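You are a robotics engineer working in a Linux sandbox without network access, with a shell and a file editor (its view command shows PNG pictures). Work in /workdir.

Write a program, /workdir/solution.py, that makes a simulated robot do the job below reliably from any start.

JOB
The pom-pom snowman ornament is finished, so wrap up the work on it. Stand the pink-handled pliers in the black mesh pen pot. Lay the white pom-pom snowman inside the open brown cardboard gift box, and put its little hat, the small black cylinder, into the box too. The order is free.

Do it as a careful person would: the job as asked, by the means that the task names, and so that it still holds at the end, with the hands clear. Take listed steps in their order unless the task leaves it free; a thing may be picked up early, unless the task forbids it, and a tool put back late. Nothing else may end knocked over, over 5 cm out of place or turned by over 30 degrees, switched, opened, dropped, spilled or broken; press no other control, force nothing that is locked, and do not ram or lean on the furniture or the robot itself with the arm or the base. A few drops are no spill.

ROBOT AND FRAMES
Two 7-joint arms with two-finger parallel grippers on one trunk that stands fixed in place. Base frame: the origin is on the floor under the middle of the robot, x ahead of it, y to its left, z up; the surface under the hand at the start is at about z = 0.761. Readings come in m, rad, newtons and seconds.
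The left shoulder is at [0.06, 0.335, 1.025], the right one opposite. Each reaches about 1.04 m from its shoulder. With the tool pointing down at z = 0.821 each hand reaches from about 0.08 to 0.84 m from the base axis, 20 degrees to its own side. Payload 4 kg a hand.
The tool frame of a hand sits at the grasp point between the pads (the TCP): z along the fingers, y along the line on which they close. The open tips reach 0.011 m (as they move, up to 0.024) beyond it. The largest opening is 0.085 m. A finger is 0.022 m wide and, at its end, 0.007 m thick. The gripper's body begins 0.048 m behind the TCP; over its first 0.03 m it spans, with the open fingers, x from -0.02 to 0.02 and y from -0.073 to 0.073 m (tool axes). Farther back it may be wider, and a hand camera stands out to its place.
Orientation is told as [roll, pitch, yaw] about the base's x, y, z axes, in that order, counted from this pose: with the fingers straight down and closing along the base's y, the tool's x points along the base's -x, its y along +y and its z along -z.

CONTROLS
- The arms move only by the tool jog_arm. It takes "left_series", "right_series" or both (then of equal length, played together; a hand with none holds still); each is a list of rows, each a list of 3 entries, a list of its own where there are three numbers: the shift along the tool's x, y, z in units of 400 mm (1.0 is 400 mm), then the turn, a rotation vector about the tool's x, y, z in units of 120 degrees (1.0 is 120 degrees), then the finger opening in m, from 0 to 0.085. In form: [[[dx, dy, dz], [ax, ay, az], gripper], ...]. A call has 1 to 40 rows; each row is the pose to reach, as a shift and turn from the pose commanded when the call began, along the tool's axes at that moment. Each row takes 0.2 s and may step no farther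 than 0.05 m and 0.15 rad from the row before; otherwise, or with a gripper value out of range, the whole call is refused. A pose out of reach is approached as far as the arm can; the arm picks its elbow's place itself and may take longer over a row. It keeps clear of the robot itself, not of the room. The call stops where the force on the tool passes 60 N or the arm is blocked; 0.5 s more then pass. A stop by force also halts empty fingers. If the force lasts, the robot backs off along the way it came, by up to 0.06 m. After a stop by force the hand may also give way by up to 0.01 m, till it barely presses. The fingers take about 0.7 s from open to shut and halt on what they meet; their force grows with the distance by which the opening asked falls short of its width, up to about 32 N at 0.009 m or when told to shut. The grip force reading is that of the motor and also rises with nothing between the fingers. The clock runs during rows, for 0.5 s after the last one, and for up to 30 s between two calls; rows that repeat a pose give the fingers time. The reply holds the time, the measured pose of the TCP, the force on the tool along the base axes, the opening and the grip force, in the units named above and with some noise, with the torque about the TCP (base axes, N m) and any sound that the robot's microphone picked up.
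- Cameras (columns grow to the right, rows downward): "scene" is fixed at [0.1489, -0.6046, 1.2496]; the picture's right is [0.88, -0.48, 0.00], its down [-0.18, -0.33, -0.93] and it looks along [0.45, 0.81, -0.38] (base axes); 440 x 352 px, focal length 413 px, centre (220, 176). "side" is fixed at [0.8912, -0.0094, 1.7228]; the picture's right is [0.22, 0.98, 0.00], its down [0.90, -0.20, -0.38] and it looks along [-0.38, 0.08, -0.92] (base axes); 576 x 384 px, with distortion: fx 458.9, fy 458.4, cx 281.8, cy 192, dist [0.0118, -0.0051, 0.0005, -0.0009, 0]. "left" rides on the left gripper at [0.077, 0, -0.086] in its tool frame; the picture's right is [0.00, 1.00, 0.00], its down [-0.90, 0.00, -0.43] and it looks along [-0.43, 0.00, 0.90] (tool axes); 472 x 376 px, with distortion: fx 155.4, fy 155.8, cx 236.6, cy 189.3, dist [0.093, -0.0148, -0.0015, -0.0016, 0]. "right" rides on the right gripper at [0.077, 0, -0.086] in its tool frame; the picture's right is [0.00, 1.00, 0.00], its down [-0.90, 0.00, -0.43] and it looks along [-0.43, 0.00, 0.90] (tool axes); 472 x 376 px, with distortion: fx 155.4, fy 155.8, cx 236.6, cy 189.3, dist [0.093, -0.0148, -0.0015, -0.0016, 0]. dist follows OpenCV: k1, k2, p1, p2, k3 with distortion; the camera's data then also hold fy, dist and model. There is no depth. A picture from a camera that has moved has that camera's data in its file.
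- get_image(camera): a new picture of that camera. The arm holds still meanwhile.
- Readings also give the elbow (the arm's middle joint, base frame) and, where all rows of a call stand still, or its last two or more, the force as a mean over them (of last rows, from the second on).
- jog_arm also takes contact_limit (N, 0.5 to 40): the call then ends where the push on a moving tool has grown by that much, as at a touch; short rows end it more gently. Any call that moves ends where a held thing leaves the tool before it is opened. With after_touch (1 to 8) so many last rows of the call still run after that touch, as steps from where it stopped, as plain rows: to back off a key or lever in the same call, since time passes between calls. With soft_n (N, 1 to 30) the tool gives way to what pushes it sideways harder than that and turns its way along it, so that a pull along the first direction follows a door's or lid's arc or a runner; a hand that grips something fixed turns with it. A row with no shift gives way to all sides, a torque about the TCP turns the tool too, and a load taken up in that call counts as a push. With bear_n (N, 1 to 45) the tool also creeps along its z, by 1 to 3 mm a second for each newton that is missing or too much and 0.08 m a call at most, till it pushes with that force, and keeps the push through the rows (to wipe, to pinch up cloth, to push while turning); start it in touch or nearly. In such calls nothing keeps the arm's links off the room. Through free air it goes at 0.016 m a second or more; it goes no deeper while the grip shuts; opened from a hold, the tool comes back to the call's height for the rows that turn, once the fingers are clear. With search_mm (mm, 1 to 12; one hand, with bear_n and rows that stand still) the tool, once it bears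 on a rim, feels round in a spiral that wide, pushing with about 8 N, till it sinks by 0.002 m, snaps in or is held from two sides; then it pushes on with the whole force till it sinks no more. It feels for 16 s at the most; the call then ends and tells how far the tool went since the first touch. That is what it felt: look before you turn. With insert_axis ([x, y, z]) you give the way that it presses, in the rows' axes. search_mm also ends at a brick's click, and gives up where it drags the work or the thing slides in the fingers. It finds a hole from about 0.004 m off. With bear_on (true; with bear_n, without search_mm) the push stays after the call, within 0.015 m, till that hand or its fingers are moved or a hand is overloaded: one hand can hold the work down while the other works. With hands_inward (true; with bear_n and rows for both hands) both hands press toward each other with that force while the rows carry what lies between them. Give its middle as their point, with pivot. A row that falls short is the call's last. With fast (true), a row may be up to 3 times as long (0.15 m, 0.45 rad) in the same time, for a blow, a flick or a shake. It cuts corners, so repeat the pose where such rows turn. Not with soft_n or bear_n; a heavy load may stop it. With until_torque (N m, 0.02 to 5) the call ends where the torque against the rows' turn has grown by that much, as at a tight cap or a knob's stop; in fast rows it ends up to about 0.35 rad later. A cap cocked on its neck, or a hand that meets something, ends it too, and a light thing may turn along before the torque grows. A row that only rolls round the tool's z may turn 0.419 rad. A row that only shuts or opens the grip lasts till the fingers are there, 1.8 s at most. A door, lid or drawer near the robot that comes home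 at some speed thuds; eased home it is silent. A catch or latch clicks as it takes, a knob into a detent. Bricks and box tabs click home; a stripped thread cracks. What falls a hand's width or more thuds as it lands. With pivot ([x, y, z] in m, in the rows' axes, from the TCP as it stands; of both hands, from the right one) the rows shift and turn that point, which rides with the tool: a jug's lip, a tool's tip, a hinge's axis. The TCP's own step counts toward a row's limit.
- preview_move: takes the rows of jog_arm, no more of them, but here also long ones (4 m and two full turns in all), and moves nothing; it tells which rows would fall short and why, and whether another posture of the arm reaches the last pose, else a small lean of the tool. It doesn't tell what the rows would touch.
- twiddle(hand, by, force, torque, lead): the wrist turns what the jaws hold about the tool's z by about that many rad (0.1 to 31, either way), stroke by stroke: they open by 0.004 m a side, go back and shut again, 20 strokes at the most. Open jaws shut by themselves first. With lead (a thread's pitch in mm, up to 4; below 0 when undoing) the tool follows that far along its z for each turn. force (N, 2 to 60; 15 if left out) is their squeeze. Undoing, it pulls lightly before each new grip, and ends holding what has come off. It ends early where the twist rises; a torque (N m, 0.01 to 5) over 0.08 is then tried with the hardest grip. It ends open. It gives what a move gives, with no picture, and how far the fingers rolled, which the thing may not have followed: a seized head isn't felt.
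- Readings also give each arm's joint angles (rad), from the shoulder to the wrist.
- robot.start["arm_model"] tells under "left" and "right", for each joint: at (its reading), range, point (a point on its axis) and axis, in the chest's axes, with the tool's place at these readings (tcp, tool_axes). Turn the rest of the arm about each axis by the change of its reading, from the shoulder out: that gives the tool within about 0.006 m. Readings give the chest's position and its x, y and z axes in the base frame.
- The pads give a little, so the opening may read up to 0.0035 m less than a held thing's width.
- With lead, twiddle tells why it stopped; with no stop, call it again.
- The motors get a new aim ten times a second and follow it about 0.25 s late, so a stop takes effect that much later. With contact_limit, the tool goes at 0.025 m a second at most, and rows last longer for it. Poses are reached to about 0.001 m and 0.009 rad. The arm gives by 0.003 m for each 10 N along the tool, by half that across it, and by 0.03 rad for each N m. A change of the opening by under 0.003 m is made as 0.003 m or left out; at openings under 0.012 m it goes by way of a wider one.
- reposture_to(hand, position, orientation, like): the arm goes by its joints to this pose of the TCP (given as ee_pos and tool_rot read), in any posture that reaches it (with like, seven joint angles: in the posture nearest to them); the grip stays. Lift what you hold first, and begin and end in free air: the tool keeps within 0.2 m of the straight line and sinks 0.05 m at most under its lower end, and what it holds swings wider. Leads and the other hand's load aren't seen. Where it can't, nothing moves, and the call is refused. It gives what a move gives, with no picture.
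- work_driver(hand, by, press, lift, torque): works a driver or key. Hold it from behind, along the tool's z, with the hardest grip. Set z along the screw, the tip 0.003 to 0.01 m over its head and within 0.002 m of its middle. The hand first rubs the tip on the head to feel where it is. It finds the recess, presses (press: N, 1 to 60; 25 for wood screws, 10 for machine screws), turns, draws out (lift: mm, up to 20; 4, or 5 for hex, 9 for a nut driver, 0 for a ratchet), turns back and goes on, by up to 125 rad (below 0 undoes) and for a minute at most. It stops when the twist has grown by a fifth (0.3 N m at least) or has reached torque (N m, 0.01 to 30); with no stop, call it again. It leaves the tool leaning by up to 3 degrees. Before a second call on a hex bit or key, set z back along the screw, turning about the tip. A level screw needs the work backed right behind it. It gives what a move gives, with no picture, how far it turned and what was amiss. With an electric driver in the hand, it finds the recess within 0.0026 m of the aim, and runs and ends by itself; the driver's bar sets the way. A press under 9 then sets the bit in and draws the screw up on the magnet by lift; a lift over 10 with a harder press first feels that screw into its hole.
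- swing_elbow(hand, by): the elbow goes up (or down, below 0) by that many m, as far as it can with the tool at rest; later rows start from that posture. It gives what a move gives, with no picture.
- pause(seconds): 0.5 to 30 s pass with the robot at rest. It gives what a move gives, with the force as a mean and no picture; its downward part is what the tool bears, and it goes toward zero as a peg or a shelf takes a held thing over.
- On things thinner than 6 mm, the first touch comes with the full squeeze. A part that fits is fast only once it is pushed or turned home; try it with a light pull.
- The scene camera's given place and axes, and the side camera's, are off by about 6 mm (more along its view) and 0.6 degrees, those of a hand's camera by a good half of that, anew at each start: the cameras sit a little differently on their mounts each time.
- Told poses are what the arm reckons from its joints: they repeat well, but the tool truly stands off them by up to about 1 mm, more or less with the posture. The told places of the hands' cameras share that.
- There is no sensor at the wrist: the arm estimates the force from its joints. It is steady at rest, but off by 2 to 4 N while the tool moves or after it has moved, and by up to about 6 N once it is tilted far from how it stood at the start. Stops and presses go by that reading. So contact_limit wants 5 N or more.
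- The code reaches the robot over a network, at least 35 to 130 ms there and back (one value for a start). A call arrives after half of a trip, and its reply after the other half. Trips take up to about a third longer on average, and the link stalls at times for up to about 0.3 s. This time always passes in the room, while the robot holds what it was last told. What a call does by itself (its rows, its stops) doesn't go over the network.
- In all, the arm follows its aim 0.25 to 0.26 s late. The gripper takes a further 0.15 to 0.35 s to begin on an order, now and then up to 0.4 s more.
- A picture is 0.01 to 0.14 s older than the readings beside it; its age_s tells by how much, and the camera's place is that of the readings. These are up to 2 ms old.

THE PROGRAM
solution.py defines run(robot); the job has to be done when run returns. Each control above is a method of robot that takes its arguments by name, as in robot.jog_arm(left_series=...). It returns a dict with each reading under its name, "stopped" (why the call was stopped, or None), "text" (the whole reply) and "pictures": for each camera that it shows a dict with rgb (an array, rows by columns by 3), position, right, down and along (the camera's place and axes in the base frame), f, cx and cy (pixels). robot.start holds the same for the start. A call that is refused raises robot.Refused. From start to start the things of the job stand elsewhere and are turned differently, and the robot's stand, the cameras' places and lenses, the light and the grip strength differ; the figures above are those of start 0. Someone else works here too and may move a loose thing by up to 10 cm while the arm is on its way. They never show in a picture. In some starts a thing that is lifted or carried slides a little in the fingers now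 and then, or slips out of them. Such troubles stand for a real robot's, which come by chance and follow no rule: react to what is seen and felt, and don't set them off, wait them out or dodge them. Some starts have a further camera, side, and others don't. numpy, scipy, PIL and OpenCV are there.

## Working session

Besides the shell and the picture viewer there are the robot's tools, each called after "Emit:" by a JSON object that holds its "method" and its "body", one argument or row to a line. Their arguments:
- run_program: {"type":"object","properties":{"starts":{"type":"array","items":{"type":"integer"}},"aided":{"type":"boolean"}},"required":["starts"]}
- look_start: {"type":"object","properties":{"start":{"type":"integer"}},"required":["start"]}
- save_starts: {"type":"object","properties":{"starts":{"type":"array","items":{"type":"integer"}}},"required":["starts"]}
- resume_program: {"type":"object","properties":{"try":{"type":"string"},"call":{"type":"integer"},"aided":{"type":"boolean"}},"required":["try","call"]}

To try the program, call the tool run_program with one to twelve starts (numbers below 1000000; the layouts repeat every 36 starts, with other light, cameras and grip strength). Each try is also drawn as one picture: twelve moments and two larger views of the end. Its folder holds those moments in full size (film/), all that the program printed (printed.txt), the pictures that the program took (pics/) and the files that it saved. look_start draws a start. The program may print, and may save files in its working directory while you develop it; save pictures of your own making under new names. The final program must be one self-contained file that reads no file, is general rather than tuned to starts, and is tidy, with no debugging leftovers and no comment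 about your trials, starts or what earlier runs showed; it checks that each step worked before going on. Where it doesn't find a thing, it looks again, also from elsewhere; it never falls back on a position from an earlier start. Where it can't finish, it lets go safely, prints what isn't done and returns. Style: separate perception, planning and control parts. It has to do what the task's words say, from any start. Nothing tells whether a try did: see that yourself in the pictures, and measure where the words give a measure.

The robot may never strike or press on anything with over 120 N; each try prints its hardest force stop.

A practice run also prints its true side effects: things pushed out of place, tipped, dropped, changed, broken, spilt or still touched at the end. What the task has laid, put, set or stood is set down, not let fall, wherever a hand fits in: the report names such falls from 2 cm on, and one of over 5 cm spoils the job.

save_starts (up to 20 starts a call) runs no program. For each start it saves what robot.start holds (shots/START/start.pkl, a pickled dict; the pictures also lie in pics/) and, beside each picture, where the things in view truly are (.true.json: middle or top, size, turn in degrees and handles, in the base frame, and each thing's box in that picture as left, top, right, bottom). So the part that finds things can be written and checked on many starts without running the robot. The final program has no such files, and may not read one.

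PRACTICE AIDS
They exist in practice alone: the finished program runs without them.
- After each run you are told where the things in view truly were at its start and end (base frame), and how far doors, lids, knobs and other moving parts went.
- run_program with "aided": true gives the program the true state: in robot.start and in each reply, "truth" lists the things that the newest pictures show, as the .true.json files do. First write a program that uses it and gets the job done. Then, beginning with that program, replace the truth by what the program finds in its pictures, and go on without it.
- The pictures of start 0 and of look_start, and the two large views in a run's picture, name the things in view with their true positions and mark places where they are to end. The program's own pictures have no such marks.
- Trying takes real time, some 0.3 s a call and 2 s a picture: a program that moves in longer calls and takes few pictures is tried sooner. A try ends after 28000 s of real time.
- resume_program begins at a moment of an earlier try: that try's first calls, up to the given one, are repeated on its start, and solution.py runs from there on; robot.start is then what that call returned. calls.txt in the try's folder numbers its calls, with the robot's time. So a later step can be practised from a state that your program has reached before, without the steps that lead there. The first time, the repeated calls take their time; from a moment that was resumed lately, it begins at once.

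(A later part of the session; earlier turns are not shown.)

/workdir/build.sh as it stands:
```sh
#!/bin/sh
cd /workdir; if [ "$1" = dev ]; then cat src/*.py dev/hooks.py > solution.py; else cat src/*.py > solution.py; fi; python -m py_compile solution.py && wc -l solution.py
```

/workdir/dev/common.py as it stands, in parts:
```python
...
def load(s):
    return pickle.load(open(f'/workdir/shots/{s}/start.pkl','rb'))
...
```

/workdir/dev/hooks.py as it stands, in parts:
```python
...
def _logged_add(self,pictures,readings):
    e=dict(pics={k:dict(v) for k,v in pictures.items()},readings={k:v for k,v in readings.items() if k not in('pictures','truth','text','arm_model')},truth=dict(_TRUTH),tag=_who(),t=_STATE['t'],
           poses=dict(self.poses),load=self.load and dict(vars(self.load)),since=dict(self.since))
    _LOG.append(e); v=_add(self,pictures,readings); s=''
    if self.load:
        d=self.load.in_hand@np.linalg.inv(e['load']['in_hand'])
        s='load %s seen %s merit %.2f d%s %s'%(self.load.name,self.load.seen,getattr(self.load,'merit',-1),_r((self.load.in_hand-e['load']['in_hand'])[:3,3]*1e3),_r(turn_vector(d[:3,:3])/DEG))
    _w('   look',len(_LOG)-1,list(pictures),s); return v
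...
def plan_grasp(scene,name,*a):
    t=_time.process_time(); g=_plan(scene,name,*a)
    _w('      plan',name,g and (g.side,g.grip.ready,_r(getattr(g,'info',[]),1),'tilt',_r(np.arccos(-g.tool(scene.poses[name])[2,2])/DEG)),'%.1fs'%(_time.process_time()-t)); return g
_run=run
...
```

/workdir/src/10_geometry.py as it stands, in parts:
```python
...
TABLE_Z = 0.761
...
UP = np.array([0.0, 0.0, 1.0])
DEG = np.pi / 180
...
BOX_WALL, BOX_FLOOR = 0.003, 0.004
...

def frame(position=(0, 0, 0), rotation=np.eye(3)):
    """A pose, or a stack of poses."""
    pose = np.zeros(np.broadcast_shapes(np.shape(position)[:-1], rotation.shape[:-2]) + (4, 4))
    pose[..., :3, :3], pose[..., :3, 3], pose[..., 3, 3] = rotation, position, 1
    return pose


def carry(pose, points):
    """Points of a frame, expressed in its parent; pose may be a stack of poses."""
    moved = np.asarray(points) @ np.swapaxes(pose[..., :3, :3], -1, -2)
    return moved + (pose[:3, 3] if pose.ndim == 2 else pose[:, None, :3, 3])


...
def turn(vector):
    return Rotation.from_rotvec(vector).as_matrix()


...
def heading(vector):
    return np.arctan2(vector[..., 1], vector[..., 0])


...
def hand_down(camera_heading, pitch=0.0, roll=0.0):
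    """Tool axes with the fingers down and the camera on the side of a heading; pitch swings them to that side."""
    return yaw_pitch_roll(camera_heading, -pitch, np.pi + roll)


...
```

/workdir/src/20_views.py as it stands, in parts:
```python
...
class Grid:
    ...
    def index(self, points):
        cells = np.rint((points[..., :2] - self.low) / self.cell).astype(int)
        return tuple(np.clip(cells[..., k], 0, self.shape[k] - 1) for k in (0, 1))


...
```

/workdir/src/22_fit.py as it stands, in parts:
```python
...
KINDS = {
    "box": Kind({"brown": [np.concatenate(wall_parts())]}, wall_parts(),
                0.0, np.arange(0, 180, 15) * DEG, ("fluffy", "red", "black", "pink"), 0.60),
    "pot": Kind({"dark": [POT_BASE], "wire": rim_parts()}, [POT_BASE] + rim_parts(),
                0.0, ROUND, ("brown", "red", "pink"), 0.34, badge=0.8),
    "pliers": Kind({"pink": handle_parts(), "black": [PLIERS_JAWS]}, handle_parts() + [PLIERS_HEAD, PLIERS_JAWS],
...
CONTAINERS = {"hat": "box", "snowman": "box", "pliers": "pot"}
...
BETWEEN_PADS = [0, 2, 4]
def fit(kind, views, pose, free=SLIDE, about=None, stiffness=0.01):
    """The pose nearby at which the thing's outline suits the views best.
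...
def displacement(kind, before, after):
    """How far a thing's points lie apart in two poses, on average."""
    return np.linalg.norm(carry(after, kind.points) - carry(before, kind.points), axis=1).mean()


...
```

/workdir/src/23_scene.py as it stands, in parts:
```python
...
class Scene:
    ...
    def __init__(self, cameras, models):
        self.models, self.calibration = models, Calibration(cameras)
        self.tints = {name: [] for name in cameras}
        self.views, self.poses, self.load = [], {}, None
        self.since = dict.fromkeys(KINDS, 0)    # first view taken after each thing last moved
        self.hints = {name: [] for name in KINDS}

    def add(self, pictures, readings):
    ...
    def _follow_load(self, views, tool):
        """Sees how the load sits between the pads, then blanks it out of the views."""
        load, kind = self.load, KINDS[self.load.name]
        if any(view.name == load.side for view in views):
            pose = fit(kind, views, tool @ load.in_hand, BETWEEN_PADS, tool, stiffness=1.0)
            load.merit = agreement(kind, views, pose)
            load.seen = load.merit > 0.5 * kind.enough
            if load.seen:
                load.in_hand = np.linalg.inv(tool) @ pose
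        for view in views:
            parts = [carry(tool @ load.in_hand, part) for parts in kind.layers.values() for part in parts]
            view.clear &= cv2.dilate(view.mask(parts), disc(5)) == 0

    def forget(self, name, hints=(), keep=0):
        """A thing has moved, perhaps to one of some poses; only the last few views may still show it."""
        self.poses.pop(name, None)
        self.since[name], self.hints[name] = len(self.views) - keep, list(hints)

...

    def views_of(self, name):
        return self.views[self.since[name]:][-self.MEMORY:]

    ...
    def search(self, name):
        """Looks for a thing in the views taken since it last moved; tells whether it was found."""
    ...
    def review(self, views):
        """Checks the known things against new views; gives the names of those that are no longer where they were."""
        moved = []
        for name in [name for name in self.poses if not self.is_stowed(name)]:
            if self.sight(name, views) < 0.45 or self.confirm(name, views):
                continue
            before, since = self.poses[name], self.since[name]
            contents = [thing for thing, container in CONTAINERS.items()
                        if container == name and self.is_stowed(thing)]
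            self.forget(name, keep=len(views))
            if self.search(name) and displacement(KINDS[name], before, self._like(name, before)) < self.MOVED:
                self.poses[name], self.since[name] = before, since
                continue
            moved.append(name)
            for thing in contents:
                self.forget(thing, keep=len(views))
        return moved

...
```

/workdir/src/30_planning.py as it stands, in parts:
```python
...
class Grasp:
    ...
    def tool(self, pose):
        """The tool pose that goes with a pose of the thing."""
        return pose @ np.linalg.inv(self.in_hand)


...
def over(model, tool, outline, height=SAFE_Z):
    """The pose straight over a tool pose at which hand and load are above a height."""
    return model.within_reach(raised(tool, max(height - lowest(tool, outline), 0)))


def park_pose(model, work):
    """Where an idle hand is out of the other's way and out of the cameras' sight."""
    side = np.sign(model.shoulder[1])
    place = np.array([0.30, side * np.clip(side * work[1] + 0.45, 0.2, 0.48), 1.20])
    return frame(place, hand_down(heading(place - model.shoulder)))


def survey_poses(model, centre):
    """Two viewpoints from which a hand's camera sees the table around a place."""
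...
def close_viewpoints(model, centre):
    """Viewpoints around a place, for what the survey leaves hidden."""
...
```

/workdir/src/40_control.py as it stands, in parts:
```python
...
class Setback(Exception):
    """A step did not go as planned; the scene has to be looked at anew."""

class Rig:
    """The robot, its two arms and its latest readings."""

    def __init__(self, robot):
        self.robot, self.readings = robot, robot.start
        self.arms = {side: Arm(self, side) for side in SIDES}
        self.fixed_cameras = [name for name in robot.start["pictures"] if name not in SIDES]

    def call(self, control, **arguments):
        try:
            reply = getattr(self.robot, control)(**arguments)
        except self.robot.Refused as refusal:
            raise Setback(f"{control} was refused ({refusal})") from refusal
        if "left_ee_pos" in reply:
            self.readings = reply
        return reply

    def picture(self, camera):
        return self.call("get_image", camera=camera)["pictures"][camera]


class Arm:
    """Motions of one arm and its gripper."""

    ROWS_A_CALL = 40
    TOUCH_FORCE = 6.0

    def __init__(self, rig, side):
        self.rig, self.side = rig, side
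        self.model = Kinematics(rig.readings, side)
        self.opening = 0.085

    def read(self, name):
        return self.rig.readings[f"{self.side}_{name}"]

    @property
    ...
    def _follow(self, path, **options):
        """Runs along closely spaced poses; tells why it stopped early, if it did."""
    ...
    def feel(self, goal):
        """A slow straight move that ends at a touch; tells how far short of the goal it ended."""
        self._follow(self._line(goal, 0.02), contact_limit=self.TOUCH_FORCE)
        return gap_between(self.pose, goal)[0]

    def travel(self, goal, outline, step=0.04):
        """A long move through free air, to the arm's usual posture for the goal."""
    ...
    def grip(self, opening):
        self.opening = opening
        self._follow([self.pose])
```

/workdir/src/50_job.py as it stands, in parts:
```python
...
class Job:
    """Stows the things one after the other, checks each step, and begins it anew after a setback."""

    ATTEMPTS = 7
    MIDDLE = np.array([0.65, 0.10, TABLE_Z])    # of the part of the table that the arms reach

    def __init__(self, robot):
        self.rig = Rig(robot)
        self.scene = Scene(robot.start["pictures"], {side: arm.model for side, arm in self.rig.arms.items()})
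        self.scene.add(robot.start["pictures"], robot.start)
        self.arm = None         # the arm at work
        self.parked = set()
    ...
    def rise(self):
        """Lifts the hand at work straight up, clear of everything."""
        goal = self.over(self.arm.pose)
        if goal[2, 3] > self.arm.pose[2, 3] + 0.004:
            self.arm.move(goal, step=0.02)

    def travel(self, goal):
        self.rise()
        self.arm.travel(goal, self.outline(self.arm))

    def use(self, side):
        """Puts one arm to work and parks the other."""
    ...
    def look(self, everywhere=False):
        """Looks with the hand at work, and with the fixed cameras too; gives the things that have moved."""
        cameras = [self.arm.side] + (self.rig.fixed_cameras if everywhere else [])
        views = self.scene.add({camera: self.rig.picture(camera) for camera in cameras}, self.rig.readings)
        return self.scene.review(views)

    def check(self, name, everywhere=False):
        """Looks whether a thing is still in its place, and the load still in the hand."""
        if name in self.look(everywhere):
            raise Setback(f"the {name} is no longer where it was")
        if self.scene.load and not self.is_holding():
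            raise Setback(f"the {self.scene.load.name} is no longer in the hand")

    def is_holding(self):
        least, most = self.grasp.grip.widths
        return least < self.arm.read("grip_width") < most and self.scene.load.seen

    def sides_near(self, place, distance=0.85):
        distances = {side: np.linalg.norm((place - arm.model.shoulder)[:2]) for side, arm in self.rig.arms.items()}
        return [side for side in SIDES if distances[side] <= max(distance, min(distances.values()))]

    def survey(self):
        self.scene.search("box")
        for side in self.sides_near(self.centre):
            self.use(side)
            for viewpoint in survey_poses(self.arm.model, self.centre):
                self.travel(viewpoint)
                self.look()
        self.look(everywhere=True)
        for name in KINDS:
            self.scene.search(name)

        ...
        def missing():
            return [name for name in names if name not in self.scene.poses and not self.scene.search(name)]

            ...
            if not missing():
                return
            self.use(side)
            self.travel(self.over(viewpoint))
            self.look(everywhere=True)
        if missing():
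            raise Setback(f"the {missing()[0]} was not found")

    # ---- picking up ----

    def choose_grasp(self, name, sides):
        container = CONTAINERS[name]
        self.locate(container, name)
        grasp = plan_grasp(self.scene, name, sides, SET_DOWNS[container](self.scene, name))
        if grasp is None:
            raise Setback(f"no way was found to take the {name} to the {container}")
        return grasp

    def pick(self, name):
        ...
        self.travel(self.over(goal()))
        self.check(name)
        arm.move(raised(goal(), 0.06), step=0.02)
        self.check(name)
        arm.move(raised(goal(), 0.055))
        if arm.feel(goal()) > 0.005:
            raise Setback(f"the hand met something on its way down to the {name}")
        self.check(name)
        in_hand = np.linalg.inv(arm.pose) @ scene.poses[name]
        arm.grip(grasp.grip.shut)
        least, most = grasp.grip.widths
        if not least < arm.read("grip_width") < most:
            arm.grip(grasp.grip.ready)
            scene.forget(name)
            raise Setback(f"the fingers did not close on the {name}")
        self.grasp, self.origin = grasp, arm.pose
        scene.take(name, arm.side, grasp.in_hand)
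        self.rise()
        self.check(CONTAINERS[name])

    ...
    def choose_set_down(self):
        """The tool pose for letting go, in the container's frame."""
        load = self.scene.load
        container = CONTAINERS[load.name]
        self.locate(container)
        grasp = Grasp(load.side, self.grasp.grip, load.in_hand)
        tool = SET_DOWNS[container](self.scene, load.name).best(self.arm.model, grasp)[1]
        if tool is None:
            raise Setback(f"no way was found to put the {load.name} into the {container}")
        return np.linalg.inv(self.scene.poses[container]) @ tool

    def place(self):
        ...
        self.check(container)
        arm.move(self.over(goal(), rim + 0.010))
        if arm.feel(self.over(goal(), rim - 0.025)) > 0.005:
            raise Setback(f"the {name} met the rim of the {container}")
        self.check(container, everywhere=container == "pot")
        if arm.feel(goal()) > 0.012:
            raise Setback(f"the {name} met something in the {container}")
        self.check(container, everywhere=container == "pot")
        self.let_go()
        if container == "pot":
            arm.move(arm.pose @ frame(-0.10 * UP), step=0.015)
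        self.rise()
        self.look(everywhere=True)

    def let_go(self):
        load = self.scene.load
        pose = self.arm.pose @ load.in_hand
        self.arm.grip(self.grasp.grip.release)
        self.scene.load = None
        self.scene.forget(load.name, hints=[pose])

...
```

View /workdir/runs/009_start0/film.png

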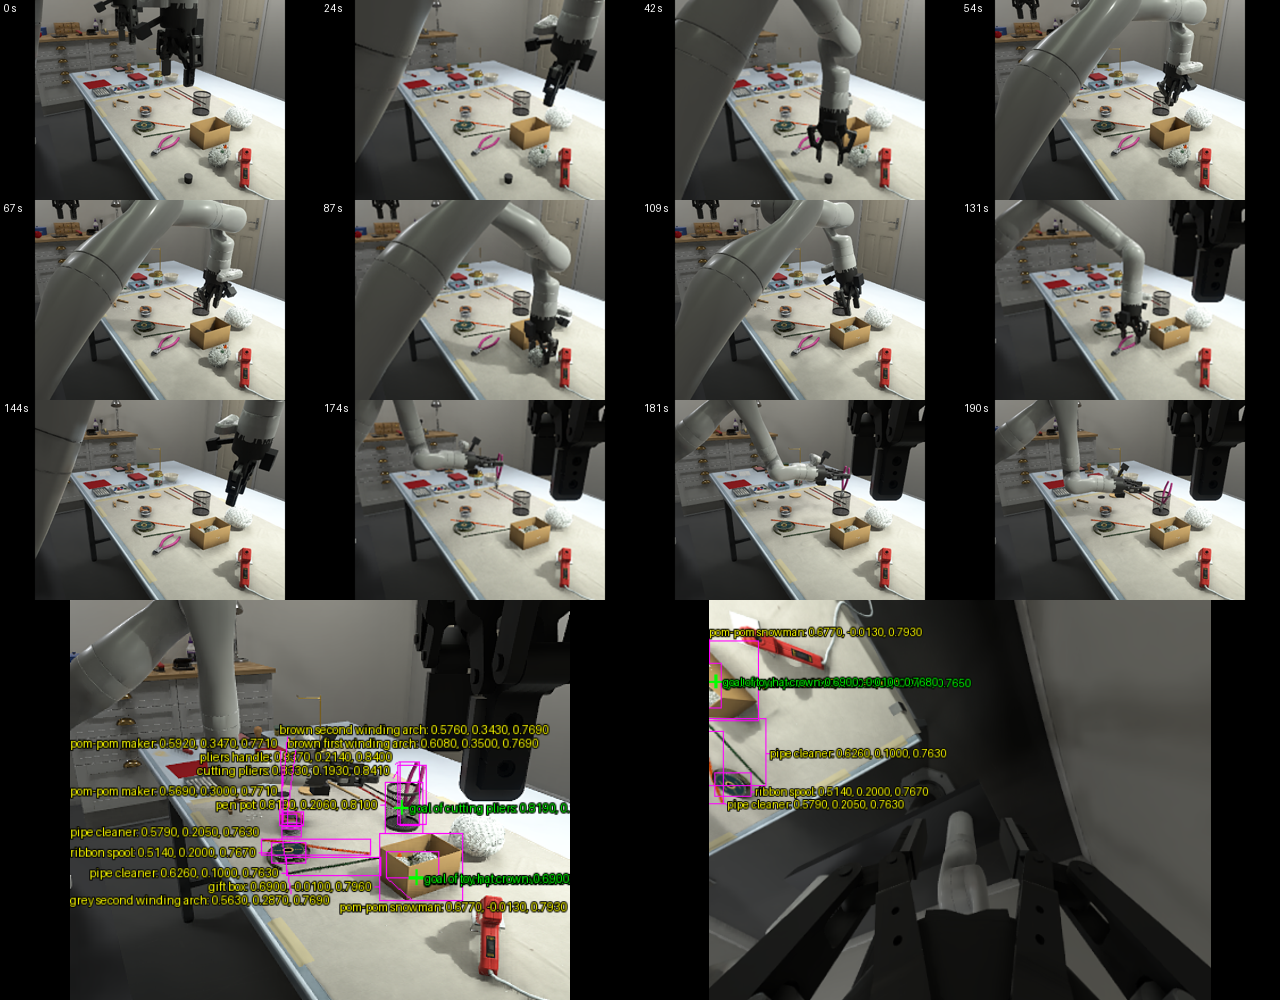

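```bash
cd /workdir && python - <<'EOF'
import sys; sys.path.insert(0,'dev'); import common, numpy as np
P=np.array([np.r_[common.load(s)['pictures']['scene']['position'],common.load(s)['pictures']['scene']['along']] for s in range(36)]); print(P.min(0).round(2),P.max(0).round(2))
p='src/30_planning.py'; s=open(p).read()
s=s.replace('''    place = np.array([0.30, side * np.clip(side * work[1] + 0.45, 0.2, 0.48), 1.20])
    return frame(place, hand_down(heading(place - model.shoulder)))''','''    place = np.array([0.38, side * np.clip(side * work[1] + 0.45, 0.2, 0.48), 1.34])
    return frame(place, hand_down(heading(place - model.shoulder), 35 * DEG))''')
open(p,'w').write(s)
p='src/23_scene.py'; s=open(p).read()
s=s.replace('''            pose = fit(kind, views, tool @ load.in_hand, BETWEEN_PADS, tool, stiffness=1.0)
''','''            expected = tool @ load.in_hand
            pose = fit(kind, views, expected, BETWEEN_PADS, tool, stiffness=1.0)
''').replace("            if load.seen:\n","            load.slid = displacement(kind, expected, pose)\n            if load.seen and displacement(kind, expected, pose) > 0.006:\n")
s=s.replace('''            self.forget(name, keep=len(views))
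            if self.search(name) and''','''            self.forget(name, keep=len(views))
            self.last_seen[name] = before[:3, 3]
            if self.search(name) and''') if False else s
s=s.replace('''        self.poses.pop(name, None)
        self.since''','''        if name in self.poses:
            self.last_places[name] = carry(self.poses.pop(name), KINDS[name].middle)
        self.since''').replace('''        self.hints = {name: [] for name in KINDS}
''','''        self.hints, self.last_places = {name: [] for name in KINDS}, {}
''').replace('''    def views_of(self, name):''','''    def part_with(self, tool):
        """The load has left the hand; it is expected to lie below it."""
        name, pose = self.load.name, tool @ self.load.in_hand
        below = frame([*pose[:2, 3], TABLE_Z + BOX_FLOOR / 2 + KINDS[name].rest], turn(heading(pose[:3, 0]) * UP))
        self.forget(name, hints=[] if name == "pliers" else [below])
        self.load, self.last_places[name] = None, tool[:3, 3]

    def views_of(self, name):''')
open(p,'w').write(s)

p='src/50_job.py'; s=open(p).read()
s=s.replace('''        if self.scene.load and not self.is_holding():
            raise Setback(f"the {self.scene.load.name} is no longer in the hand")

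    def is_holding(self):
        least, most = self.grasp.grip.widths
        return least < self.arm.read("grip_width") < most and self.scene.load.seen
''','''        load = self.scene.load
        if load and not (load.seen and self.arm.holds(self.grasp.grip.widths)):
            raise Setback(f"the {load.name} is no longer in the hand as it was")
''')
old=s[s.index('    def survey(self):'):s.index('    # ---- picking up')]
s=s.replace(old,'''    def look_from(self, side, viewpoint, everywhere=False):
        """Takes a look from a viewpoint, or from as near to it as the hand gets."""
        try:
            self.use(side)
            self.travel(self.over(viewpoint))
        except Setback:
            if self.scene.load:
                raise
        self.look(everywhere)

    def survey(self):
        self.scene.search("box")
        for side in self.sides_near(self.centre):
            first, second = survey_poses(self.scene.models[side], self.centre)
            self.look_from(side, first)
            self.look_from(side, second, everywhere=True)
        for name in KINDS:
            self.scene.search(name)

    def viewpoints(self, name):
        """Ever more places from which to look for a thing, with the hand to use."""
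        last_place = self.scene.last_places.get(name, self.centre)
        for place in [last_place] + [self.MIDDLE + [0, y, 0] for y in (0.0, -0.3, 0.3, 0.6)]:
            near = self.sides_near(place, 0.75)
            side = self.arm.side if self.scene.load or self.arm.side in near else near[0]
            model = self.scene.models[side]
            close = list(close_viewpoints(model, place)) if place is last_place else []
            for viewpoint in close + survey_poses(model, place):
                yield side, viewpoint

    def locate(self, *names):
        """Makes sure that the poses of some things are known."""
        viewpoints = {name: self.viewpoints(name) for name in names}
        while missing := [name for name in names if name not in self.scene.poses and not self.scene.search(name)]:
            side, viewpoint = next(viewpoints[missing[0]], (None, None))
            if side is None:
                raise DeadEnd(f"the {missing[0]} was not found")
            self.look_from(side, viewpoint, everywhere=True)

''')
s=s.replace('''        in_hand = np.linalg.inv(arm.pose) @ scene.poses[name]
        arm.grip(grasp.grip.shut)
        least, most = grasp.grip.widths
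        if not least < arm.read("grip_width") < most:
''','''        arm.grip(grasp.grip.shut)
        if not arm.holds(grasp.grip.widths):
''').replace('''        self.rise()
        self.check(CONTAINERS[name])
''','''        self.rise()
        self.check()
''').replace('''    def check(self, name, everywhere=False):''','''    def check(self, name=None, everywhere=False):''')
s=s.replace('raise Setback(f"no way was found to take','raise DeadEnd(f"no way was found to take').replace('raise Setback(f"no way was found to put','raise DeadEnd(f"no way was found to put')
old=s[s.index('    def let_go(self):'):]
s=s.replace(old,'''    def let_go(self, opening):
        self.arm.grip(opening)
        self.scene.part_with(self.arm.pose)

    def put_back(self):
        """Sets the load down where it was taken."""
        self.travel(self.over(self.origin))
        self.arm.feel(self.origin)
        self.let_go(self.grasp.grip.ready)
        self.rise()

    # ---- the whole ----

    def recover(self, give_back):
        """After a setback: gets the hand clear, and puts back a load that it is not sure of."""
        scene = self.scene
        if scene.load and not self.arm.holds((0, 0.085)):
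            scene.part_with(self.arm.pose)
        self.rise()
        self.look(everywhere=True)
        if scene.load and (give_back or not scene.load.seen or not self.arm.holds(self.grasp.grip.widths)):
            self.put_back()
            self.look(everywhere=True)

    def is_stowed(self, name):
        self.locate(CONTAINERS[name], name)
        return self.scene.is_stowed(name)

    def stow(self, name):
        """Gets one thing into its container; tells whether it is there."""
        setbacks = []
        while len(setbacks) < self.ATTEMPTS and sum(isinstance(setback, DeadEnd) for setback in setbacks) < 3:
            try:
                if setbacks:
                    self.recover(give_back=isinstance(setbacks[-1], DeadEnd))
                if not self.scene.load:
                    if self.is_stowed(name):
                        return True
                    self.pick(name)
                self.place()
                if self.is_stowed(name):
                    return True
                raise Setback(f"it did not end up in the {CONTAINERS[name]}")
            except Setback as setback:
                print(f"Setback with the {name}: {setback}.")
                setbacks.append(setback)
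        self.clear_hand()
        return False

    def clear_hand(self):
        """Leaves the hand empty and clear of everything."""
        for _ in range(3):
            try:
                return self.recover(give_back=True)
            except Setback as setback:
                print(f"Setback while clearing the hand: {setback}.")

    def run(self):
        self.survey()
        stowed = {name: self.stow(name) for name in CONTAINERS}
        if stowed["snowman"]:
            self.scene.forget("snowman", hints=[self.scene.poses[name] for name in ["snowman"] if name in self.scene.poses])
            self.look_from(*next(self.viewpoints("snowman")), everywhere=True)
            stowed["snowman"] = self.stow("snowman")
        for name in CONTAINERS:
            print(f"{'Done' if stowed[name] else 'Not done'}: the {name} into the {CONTAINERS[name]}.")


def run(robot):
    Job(robot).run()
''').replace("        self.let_go()\n        if container","        self.let_go(self.grasp.grip.release)\n        if container").replace("ATTEMPTS = 7","ATTEMPTS = 9")
open(p,'w').write(s)
p='src/40_control.py'; s=open(p).read()
s=s.replace('''class Rig:''','''class DeadEnd(Setback):
    """The same step cannot simply be tried again."""


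class Rig:''').replace('''        self._follow([self.pose])
''','''        self._follow([self.pose])

    def holds(self, widths):
        """Whether the fingers press on something about this wide."""
        return self.read("grasp_force") > self.HOLD_FORCE and widths[0] < self.read("grip_width") < widths[1]

''').replace("    TOUCH_FORCE = 6.0\n","    TOUCH_FORCE = 6.0\n    HOLD_FORCE = 0.8\n")
open(p,'w').write(s)
p='dev/hooks.py'; s=open(p).read()
s=s.replace("np.arccos(-g.tool(scene.poses[name])[2,2])","np.arccos(min(1,-g.tool(scene.poses[name])[2,2]))").replace("merit %.2f d%s","merit %.2f slid %.0f d%s").replace("getattr(self.load,'merit',-1),","getattr(self.load,'merit',-1),1e3*getattr(self.load,'slid',0),")
open(p,'w').write(s)
EOF
cat > dev/brief.py <<'EOF'
import sys,re,glob
for d in sorted(glob.glob('/workdir/runs/%s*'%sys.argv[1]),key=lambda d:int(d.split('start')[1])):
    L=open(d+'/calls.log').read().replace(', ',',').split('\n'); out=[]; mer={}; plans=[]; hold=[]
    for i,l in enumerate(L):
        m=re.search(r'load (\w+) seen (\w+) merit (\S+) slid (\d+)',l)
        if m:
            mer.setdefault(m[1],[]).append((float(m[3]),int(m[4])))
            if m[2]=='False' or int(m[4])>6: out.append(l.strip())
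        elif 'UNCONF' in l or 'NOT FOUND' in l: out.append(re.search(r'look \d+',next(x for x in L[i::-1] if 'look' in x))[0]+' '+l.strip())
        elif 'stopped' in l or 'sound' in l or 'heard' in l or 'short' in l: out.append(re.sub(r'q \[.*?\] ','',l)[:190])
        elif l.strip().startswith('plan'): plans.append(re.sub(r"[(')]|tilt|plan | \S+s$",'',l.strip()))
        elif 'search' in l:
            m=re.search(r"search (\w+) .*\(\[(.*?)\].*true \[(.*?)\]",l)
            e=max(abs(int(a)-int(b)) for a,b in zip(m[2].split(','),m[3].split(',')))
            if e>16 and not (m[1]=='pliers' and e<25): out.append(l.strip())
    print('==',d.split('/')[-1],' '.join('%s %.2f-%.2f s%d'%(k[:3],min(v)[0],max(v)[0],max(x[1] for x in v)) for k,v in mer.items()),'|',' ; '.join(plans[1::2]) if len(sys.argv)>2 else '')
    for o in out[:14]: print('   ',o)
    if len(out)>14: print('    ...',len(out))
EOF
./build.sh dev
```

```text
[-0.14 -0.75  1.1  -0.9  -0.93 -0.49] [ 1.7   1.04  1.43  0.67  0.93 -0.15]
1676 solution.py
```

Emit:
{"method": "run_program", "body": {
  "starts": [33,18,14,5,13,34],
  "aided": true
}}

```text
start 33: the program did not end by itself; ended at 112 s after 78 calls; force stops 0; side effects: none; picture: runs/010_start33/film.png
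truly, at the start (base frame, m): cutting pliers middle [0.852, -0.051, 0.769], turned 42.0 degrees; pen pot middle [0.993, -0.129, 0.81], turned -11.0 degrees; pom-pom snowman middle [0.606, -0.221, 0.784]; gift box top [0.728, -0.177, 0.765], turned -45.0 degrees; toy hat crown middle [0.509, -0.218, 0.772], turned 179.0 degrees; gift box middle [0.728, -0.177, 0.796], turned -45.0 degrees; glue gun middle [0.564, -0.293, 0.81], turned 3.0 degrees; glue gun trigger middle [0.55, -0.294, 0.791], turned to -0.0 degrees (shut 0.0, open 16.0); drip tile middle [0.643, -0.301, 0.763], turned -87.0 degrees
truly, at the end (base frame, m): cutting pliers middle [0.852, -0.051, 0.769], turned 42.0 degrees; pen pot middle [0.993, -0.129, 0.81], turned -11.0 degrees; pom-pom snowman middle [0.606, -0.221, 0.784]; gift box top [0.728, -0.177, 0.765], turned -45.0 degrees; toy hat crown middle [0.737, -0.149, 0.776], turned -137.0 degrees; gift box middle [0.728, -0.177, 0.796], turned -45.0 degrees; glue gun middle [0.564, -0.293, 0.81], turned 3.0 degrees; glue gun trigger middle [0.55, -0.294, 0.791], turned to -0.0 degrees (shut 0.0, open 16.0); drip tile middle [0.643, -0.301, 0.763], turned -87.0 degrees; pipe cleaner middle [0.761, -0.053, 0.763]; yarn end middle [0.857, -0.223, 0.776]; checked ribbon middle [0.745, 0.099, 0.766], its own corners [[0.757, 0.124, 0.763], [0.686, 0.085, 0.761], [0.686, 0.085, 0.77], [0.757, 0.124, 0.772]], 36% lying open; ribbon spool middle [0.753, 0.096, 0.767], turned -69.0 degrees; pipe cleaner middle [0.802, 0.054, 0.763]; yarn ball middle [0.878, -0.283, 0.806], turned -115.0 degrees; pliers handle middle [0.868, -0.066, 0.766], turned to 0.0 degrees (shut 0.0, open 38.0)
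truly, parts that move: glue gun trigger turns from 0 (shut) to 16 (open) degrees: -0 at the start, -0 to -0 on the way, -0 at the end; grey second winding arch turns from 0 (shut) to 120 (open) degrees: 0 at the start, 0 to 0 on the way, 0 at the end; grey first winding arch turns from 0 (shut) to 120 (open) degrees: -0 at the start, -0 to -0 on the way, -0 at the end; pliers handle turns from 0 (shut) to 38 (open) degrees: 0 at the start, 0 to 0 on the way, 0 at the end; heat switch slides from 0 (shut) to 5 (open) mm: -0 at the start, -0 to -0 on the way, -0 at the end; wire stand turns from 0 (shut) to 100 (open) degrees: -0 at the start, -0 to -0 on the way, -0 at the end; brown second winding arch turns from 0 (shut) to 120 (open) degrees: -0 at the start, -0 to -0 on the way, -0 at the end

start 18: the program ran to its end; ended at 833 s after 318 calls; force stops 0; side effects: pliers on the floor; pliers was dropped, not set down; picture: runs/010_start18/film.png
truly, at the start (base frame, m): cutting pliers middle [0.775, 0.248, 0.766], turned -140.0 degrees; pen pot middle [0.998, -0.049, 0.81], turned 96.0 degrees; pom-pom snowman middle [0.642, -0.186, 0.784]; gift box top [0.732, -0.147, 0.766], turned 154.0 degrees; toy hat crown middle [0.53, -0.079, 0.772], turned -112.0 degrees; gift box middle [0.732, -0.147, 0.797], turned 154.0 degrees; glue gun middle [0.6, -0.258, 0.81], turned 3.0 degrees
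truly, at the end (base frame, m): cutting pliers middle [0.481, 0.178, 0.005], turned 56.0 degrees; pen pot middle [0.998, -0.049, 0.81], turned 96.0 degrees; pom-pom snowman middle [0.728, -0.153, 0.801]; gift box top [0.733, -0.146, 0.766], turned 154.0 degrees; gift box middle [0.733, -0.147, 0.797], turned 154.0 degrees; glue gun middle [0.6, -0.258, 0.81], turned 3.0 degrees; drip tile middle [0.678, -0.265, 0.763], turned -87.0 degrees; pipe cleaner middle [0.797, -0.018, 0.763]; yarn end middle [0.892, -0.187, 0.776]; yarn ball middle [0.914, -0.247, 0.806], turned -115.0 degrees; pipe cleaner middle [0.837, 0.089, 0.763]; ribbon spool middle [0.788, 0.132, 0.767], turned -69.0 degrees; checked ribbon middle [0.78, 0.135, 0.766], its own corners [[0.793, 0.159, 0.763], [0.721, 0.12, 0.761], [0.722, 0.12, 0.77], [0.793, 0.159, 0.772]], 36% lying open
truly, parts that move: pliers handle turns from 0 (shut) to 38 (open) degrees: 0 at the start, 0 to 0 on the way, -0 at the end; grey second winding arch turns from 0 (shut) to 120 (open) degrees: 0 at the start, 0 to 0 on the way, 0 at the end; glue gun trigger turns from 0 (shut) to 16 (open) degrees: -0 at the start, -0 to -0 on the way, -0 at the end; wire stand turns from 0 (shut) to 100 (open) degrees: -0 at the start, -0 to -0 on the way, -0 at the end; heat switch slides from 0 (shut) to 5 (open) mm: -0 at the start, -0 to -0 on the way, -0 at the end; grey first winding arch turns from 0 (shut) to 120 (open) degrees: -0 at the start, -0 to -0 on the way, -0 at the end; brown second winding arch turns from 0 (shut) to 120 (open) degrees: -0 at the start, -0 to -0 on the way, -0 at the end; clothes peg leg turns from 0 (shut) to 13 (open) degrees: -0 at the start, -0 to -0 on the way, -0 at the end
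Setback with the hat: the right hand did not get through (stopped in row 5 (right hand): the held thing left the tool; the commanded pose is now the measured one).
Setback with the pliers: the pliers is no longer in the hand as it was.
Setback with the pliers: the pliers was not found.
Setback with the pliers: the pliers was not found.
Setback with the pliers: the pliers was not found.
Done: the hat into the box.
Done: the snowman into the box.
Not done: the pliers into the pot.
t 832 looks 89 cpu 543

start 14: the program ran to its end; ended at 326 s after 197 calls; force stops 0; side effects: none; picture: runs/010_start14/film.png
truly, at the start (base frame, m): cutting pliers middle [0.733, 0.067, 0.767], turned -5.0 degrees; pen pot middle [0.814, 0.214, 0.81], turned -150.0 degrees; pom-pom snowman middle [0.685, -0.178, 0.784]; gift box top [0.724, -0.073, 0.766], turned 30.0 degrees; toy hat crown middle [0.56, -0.155, 0.772], turned -44.0 degrees; gift box middle [0.724, -0.073, 0.797], turned 30.0 degrees; checked ribbon middle [0.557, 0.147, 0.766], its own corners [[0.548, 0.173, 0.763], [0.525, 0.095, 0.761], [0.526, 0.095, 0.77], [0.548, 0.173, 0.772]], 37% lying open; ribbon spool middle [0.564, 0.15, 0.767], turned -24.0 degrees; grey second winding arch middle [0.613, 0.237, 0.769], turned to 0.0 degrees (shut 0.0, open 120.0); pom-pom maker middle [0.619, 0.25, 0.771], turned -15.0 degrees; pipe cleaner middle [0.627, 0.158, 0.769]; grey first winding arch middle [0.624, 0.262, 0.769], turned to -0.0 degrees (shut 0.0, open 120.0); brown second winding arch middle [0.626, 0.293, 0.769], turned to -0.0 degrees (shut 0.0, open 120.0); pom-pom maker middle [0.642, 0.297, 0.771], turned -70.0 degrees; glue gun middle [0.706, -0.258, 0.81], turned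 48.0 degrees; brown first winding arch middle [0.658, 0.3, 0.769], turned to 0.0 degrees (shut 0.0, open 120.0)
truly, at the end (base frame, m): cutting pliers middle [0.831, 0.203, 0.842], turned -174.0 degrees; pen pot middle [0.814, 0.214, 0.81], turned -150.0 degrees; pom-pom snowman middle [0.722, -0.072, 0.792]; gift box top [0.724, -0.073, 0.766], turned 30.0 degrees; toy hat crown middle [0.755, -0.086, 0.776], turned -170.0 degrees; gift box middle [0.724, -0.074, 0.797], turned 30.0 degrees; glue gun middle [0.706, -0.258, 0.81], turned 48.0 degrees; wire stand middle [0.73, -0.232, 0.767], turned to -0.0 degrees (shut 0.0, open 100.0); pipe cleaner middle [0.676, 0.05, 0.763]; drip tile middle [0.767, -0.208, 0.763], turned -42.0 degrees; yarn end middle [0.863, -0.002, 0.776]; yarn ball middle [0.921, -0.029, 0.806], turned -70.0 degrees; pipe cleaner middle [0.627, 0.158, 0.769]; ribbon spool middle [0.564, 0.15, 0.767], turned -24.0 degrees; checked ribbon middle [0.557, 0.147, 0.766], its own corners [[0.548, 0.173, 0.763], [0.525, 0.095, 0.761], [0.526, 0.095, 0.77], [0.548, 0.173, 0.772]], 37% lying open; pliers handle middle [0.831, 0.225, 0.84], turned to -0.0 degrees (shut 0.0, open 38.0)
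truly, parts that move: grey second winding arch turns from 0 (shut) to 120 (open) degrees: 0 at the start, 0 to 0 on the way, 0 at the end; grey first winding arch turns from 0 (shut) to 120 (open) degrees: -0 at the start, -0 to -0 on the way, -0 at the end; brown second winding arch turns from 0 (shut) to 120 (open) degrees: -0 at the start, -0 to -0 on the way, -0 at the end; brown first winding arch turns from 0 (shut) to 120 (open) degrees: 0 at the start, 0 to 0 on the way, 0 at the end; pliers handle turns from 0 (shut) to 38 (open) degrees: 0.1 at the start, -0 to 0.3 on the way, -0 at the end; wire stand turns from 0 (shut) to 100 (open) degrees: -0 at the start, -0 to -0 on the way, -0 at the end; glue gun trigger turns from 0 (shut) to 16 (open) degrees: -0 at the start, -0 to -0 on the way, -0 at the end; heat switch slides from 0 (shut) to 5 (open) mm: -0 at the start, -0 to -0 on the way, -0 at the end
Setback with the hat: it did not end up in the box.
Setback with the hat: the hat is no longer where it was.
Setback with the hat: no way was found to take the hat to the box.
Setback with the snowman: it did not end up in the box.
Setback with the snowman: the fingers did not close on the snowman.
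Setback with the snowman: the snowman is no longer where it was.
Setback with the snowman: the snowman is no longer where it was.
Setback with the pliers: the left hand did not get through (stopped in row 3 (left hand): the held thing left the tool; the commanded pose is now the measured one).
Done: the hat into the box.
Done: the snowman into the box.
Done: the pliers into the pot.
t 326 looks 63 cpu 185

start 5: the program did not end by itself; ended at 197 s after 97 calls; force stops 0; side effects: none; picture: runs/010_start5/film.png
truly, at the start (base frame, m): cutting pliers middle [0.643, 0.099, 0.766], turned -23.0 degrees; pen pot middle [0.951, 0.065, 0.81], turned 23.0 degrees; pom-pom snowman middle [0.606, -0.151, 0.784]; gift box top [0.728, -0.106, 0.765], turned -45.0 degrees; toy hat crown middle [0.632, -0.049, 0.773], turned 50.0 degrees; gift box middle [0.728, -0.106, 0.796], turned -45.0 degrees; glue gun middle [0.564, -0.222, 0.81], turned 3.0 degrees; glue gun trigger middle [0.55, -0.223, 0.791], turned to -0.0 degrees (shut 0.0, open 16.0); drip tile middle [0.643, -0.23, 0.763], turned -87.0 degrees; pliers handle middle [0.636, 0.079, 0.766], turned to -0.0 degrees (shut 0.0, open 38.0)
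truly, at the end (base frame, m): cutting pliers middle [0.643, 0.099, 0.766], turned -23.0 degrees; pen pot middle [0.951, 0.065, 0.81], turned 23.0 degrees; pom-pom snowman middle [0.606, -0.151, 0.784]; gift box top [0.728, -0.106, 0.765], turned -45.0 degrees; toy hat crown middle [0.735, -0.081, 0.776], turned -35.0 degrees; gift box middle [0.728, -0.106, 0.796], turned -45.0 degrees; pliers handle middle [0.636, 0.079, 0.766], turned to -0.0 degrees (shut 0.0, open 38.0); checked ribbon middle [0.745, 0.17, 0.766], its own corners [[0.757, 0.194, 0.763], [0.686, 0.156, 0.761], [0.686, 0.156, 0.77], [0.757, 0.194, 0.772]], 36% lying open; ribbon spool middle [0.753, 0.167, 0.767], turned -69.0 degrees; pipe cleaner middle [0.761, 0.017, 0.763]; pipe cleaner middle [0.802, 0.125, 0.763]; glue gun middle [0.564, -0.222, 0.81], turned 3.0 degrees; heat switch middle [0.51, -0.225, 0.803], slid to -0.0 (shut 0.0, open 0.005); glue gun trigger middle [0.55, -0.223, 0.791], turned to -0.0 degrees (shut 0.0, open 16.0); wire stand middle [0.6, -0.221, 0.767], turned to -0.0 degrees (shut 0.0, open 100.0); grey second winding arch middle [0.849, 0.194, 0.769], turned to 0.0 degrees (shut 0.0, open 120.0)
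truly, parts that move: glue gun trigger turns from 0 (shut) to 16 (open) degrees: -0 at the start, -0 to -0 on the way, -0 at the end; pliers handle turns from 0 (shut) to 38 (open) degrees: -0 at the start, -0 to -0 on the way, -0 at the end; grey second winding arch turns from 0 (shut) to 120 (open) degrees: 0 at the start, 0 to 0 on the way, 0 at the end; grey first winding arch turns from 0 (shut) to 120 (open) degrees: -0 at the start, -0 to -0 on the way, -0 at the end; brown second winding arch turns from 0 (shut) to 120 (open) degrees: -0 at the start, -0 to -0 on the way, -0 at the end; wire stand turns from 0 (shut) to 100 (open) degrees: -0 at the start, -0 to -0 on the way, -0 at the end; heat switch slides from 0 (shut) to 5 (open) mm: -0 at the start, -0 to -0 on the way, -0 at the end; brown first winding arch turns from 0 (shut) to 120 (open) degrees: 0 at the start, 0 to 0 on the way, 0 at the end
Setback with the hat: it did not end up in the box.
Setback with the hat: no way was found to take the hat to the box.
Setback with the hat: no way was found to take the hat to the box.
Setback with the hat: no way was found to take the hat to the box.
Setback with the snowman: no way was found to take the snowman to the box.
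Setback with the snowman: no way was found to take the snowman to the box.
Setback with the snowman: no way was found to take the snowman to the box.
Setback with the pliers: the right hand did not get through (out of reach).

start 13: the program ran to its end; ended at 206 s after 127 calls; force stops 0; side effects: none; picture: runs/010_start13/film.png
truly, at the start (base frame, m): cutting pliers middle [0.399, 0.563, 0.766], turned 127.0 degrees; pen pot middle [0.668, 0.77, 0.81], turned -87.0 degrees; pom-pom snowman middle [0.535, 0.372, 0.784]; gift box top [0.607, 0.467, 0.765], turned -4.0 degrees; toy hat crown middle [0.464, 0.458, 0.772], turned 93.0 degrees; gift box middle [0.607, 0.467, 0.796], turned -4.0 degrees; pliers handle middle [0.415, 0.578, 0.766], turned to -0.0 degrees (shut 0.0, open 38.0); glue gun middle [0.556, 0.292, 0.81], turned 48.0 degrees; glue gun trigger middle [0.547, 0.281, 0.791], turned to -0.0 degrees (shut 0.0, open 16.0); ribbon spool middle [0.414, 0.7, 0.767], turned -24.0 degrees; checked ribbon middle [0.407, 0.697, 0.766], its own corners [[0.398, 0.723, 0.763], [0.375, 0.645, 0.761], [0.376, 0.645, 0.77], [0.398, 0.723, 0.772]], 36% lying open; pipe cleaner middle [0.526, 0.6, 0.763]; pipe cleaner middle [0.479, 0.705, 0.763]; grey second winding arch middle [0.464, 0.787, 0.769], turned to 0.0 degrees (shut 0.0, open 120.0); pom-pom maker middle [0.469, 0.8, 0.771], turned -15.0 degrees; grey first winding arch middle [0.474, 0.812, 0.769], turned to -0.0 degrees (shut 0.0, open 120.0)
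truly, at the end (base frame, m): cutting pliers middle [0.688, 0.776, 0.842], turned -141.0 degrees; pen pot middle [0.668, 0.77, 0.81], turned -87.0 degrees; pom-pom snowman middle [0.62, 0.469, 0.794]; gift box top [0.608, 0.466, 0.765], turned -4.0 degrees; toy hat crown middle [0.62, 0.438, 0.776], turned -128.0 degrees; gift box middle [0.608, 0.466, 0.796], turned -4.0 degrees; glue gun middle [0.556, 0.292, 0.81], turned 48.0 degrees; drip tile middle [0.617, 0.342, 0.763], turned -42.0 degrees; pipe cleaner middle [0.526, 0.6, 0.763]; yarn end middle [0.714, 0.548, 0.776]; yarn ball middle [0.771, 0.521, 0.806], turned -70.0 degrees; pipe cleaner middle [0.479, 0.705, 0.763]; ribbon spool middle [0.414, 0.7, 0.767], turned -24.0 degrees; checked ribbon middle [0.407, 0.697, 0.766], its own corners [[0.398, 0.723, 0.763], [0.375, 0.645, 0.761], [0.376, 0.645, 0.77], [0.398, 0.723, 0.772]], 36% lying open; yarn scrap middle [0.768, 0.224, 0.763], turned -89.0 degrees; pliers handle middle [0.672, 0.791, 0.841], turned to 0.0 degrees (shut 0.0, open 38.0)
truly, parts that move: pliers handle turns from 0 (shut) to 38 (open) degrees: -0 at the start, -0 to -0 on the way, 0 at the end; glue gun trigger turns from 0 (shut) to 16 (open) degrees: -0 at the start, -0 to -0 on the way, -0 at the end; grey second winding arch turns from 0 (shut) to 120 (open) degrees: 0 at the start, 0 to 0 on the way, 0 at the end; grey first winding arch turns from 0 (shut) to 120 (open) degrees: -0 at the start, -0 to -0 on the way, -0 at the end; brown second winding arch turns from 0 (shut) to 120 (open) degrees: -0 at the start, -0 to -0 on the way, -0 at the end; wire stand turns from 0 (shut) to 100 (open) degrees: -0 at the start, -0 to -0 on the way, -0 at the end; heat switch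 slides from 0 (shut) to 5 (open) mm: -0 at the start, -0 to -0 on the way, -0 at the end; brown first winding arch turns from 0 (shut) to 120 (open) degrees: 0 at the start, 0 to 0 on the way, 0 at the end
Setback with the hat: the hat is no longer where it was.
Setback with the pliers: the left arm cannot reach its goal.
Done: the hat into the box.
Done: the snowman into the box.
Done: the pliers into the pot.
t 206 looks 43 cpu 162

start 34: the program ran to its end; ended at 175 s after 106 calls; force stops 0; side effects: none; picture: runs/010_start34/film.png
truly, at the start (base frame, m): cutting pliers middle [0.776, 0.227, 0.766], turned -176.0 degrees; pen pot middle [0.776, 0.143, 0.81], turned 2.0 degrees; pom-pom snowman middle [0.685, -0.178, 0.784]; gift box top [0.727, -0.08, 0.765], turned 175.0 degrees; toy hat crown middle [0.517, -0.162, 0.772], turned 61.0 degrees; gift box middle [0.727, -0.08, 0.796], turned 175.0 degrees; checked ribbon middle [0.557, 0.147, 0.766], its own corners [[0.548, 0.173, 0.763], [0.525, 0.095, 0.761], [0.526, 0.095, 0.77], [0.548, 0.173, 0.772]], 36% lying open; ribbon spool middle [0.564, 0.15, 0.767], turned -24.0 degrees; pipe cleaner middle [0.629, 0.155, 0.763]; grey second winding arch middle [0.613, 0.237, 0.769], turned to 0.0 degrees (shut 0.0, open 120.0); pom-pom maker middle [0.619, 0.25, 0.771], turned -15.0 degrees; grey first winding arch middle [0.624, 0.262, 0.769], turned to -0.0 degrees (shut 0.0, open 120.0); brown second winding arch middle [0.626, 0.293, 0.769], turned to -0.0 degrees (shut 0.0, open 120.0); pipe cleaner middle [0.676, 0.05, 0.763]; pom-pom maker middle [0.642, 0.297, 0.771], turned -70.0 degrees; brown first winding arch middle [0.658, 0.3, 0.769], turned to 0.0 degrees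 (shut 0.0, open 120.0)
truly, at the end (base frame, m): cutting pliers middle [0.775, 0.225, 0.766], turned -179.0 degrees; pen pot middle [0.776, 0.143, 0.81], turned 2.0 degrees; pom-pom snowman middle [0.741, -0.083, 0.796]; gift box top [0.727, -0.079, 0.765], turned 175.0 degrees; toy hat crown middle [0.745, -0.054, 0.776], turned -48.0 degrees; gift box middle [0.727, -0.079, 0.796], turned 175.0 degrees; glue gun middle [0.706, -0.258, 0.81], turned 48.0 degrees; drip tile middle [0.767, -0.208, 0.763], turned -42.0 degrees; pipe cleaner middle [0.676, 0.05, 0.763]; yarn end middle [0.863, -0.002, 0.776]; yarn ball middle [0.921, -0.029, 0.806], turned -70.0 degrees; pipe cleaner middle [0.629, 0.155, 0.763]; ribbon spool middle [0.564, 0.15, 0.767], turned -24.0 degrees; checked ribbon middle [0.557, 0.147, 0.766], its own corners [[0.548, 0.173, 0.763], [0.525, 0.095, 0.761], [0.526, 0.095, 0.77], [0.548, 0.173, 0.772]], 36% lying open; yarn scrap middle [0.918, -0.326, 0.763], turned -89.0 degrees; grey second winding arch middle [0.613, 0.237, 0.769], turned to 0.0 degrees (shut 0.0, open 120.0)
truly, parts that move: grey second winding arch turns from 0 (shut) to 120 (open) degrees: 0 at the start, 0 to 0 on the way, 0 at the end; grey first winding arch turns from 0 (shut) to 120 (open) degrees: -0 at the start, -0 to -0 on the way, -0 at the end; brown second winding arch turns from 0 (shut) to 120 (open) degrees: -0 at the start, -0 to -0 on the way, -0 at the end; brown first winding arch turns from 0 (shut) to 120 (open) degrees: 0 at the start, 0 to 0 on the way, 0 at the end; glue gun trigger turns from 0 (shut) to 16 (open) degrees: -0 at the start, -0 to -0 on the way, -0 at the end; wire stand turns from 0 (shut) to 100 (open) degrees: -0 at the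 start, -0 to -0 on the way, -0 at the end; heat switch slides from 0 (shut) to 5 (open) mm: -0 at the start, -0 to -0 on the way, -0 at the end; pliers handle turns from 0 (shut) to 38 (open) degrees: -0 at the start, -0 to -0 on the way, -0 at the end
Setback with the pliers: the left hand did not get through (stopped in row 4 (left hand): the held thing left the tool; the commanded pose is now the measured one).
Setback with the pliers: no way was found to take the pliers to the pot.
Setback with the pliers: no way was found to take the pliers to the pot.
Setback with the pliers: no way was found to take the pliers to the pot.
Done: the hat into the box.
Done: the snowman into the box.
Not done: the pliers into the pot.
t 175 looks 36 cpu 186
```

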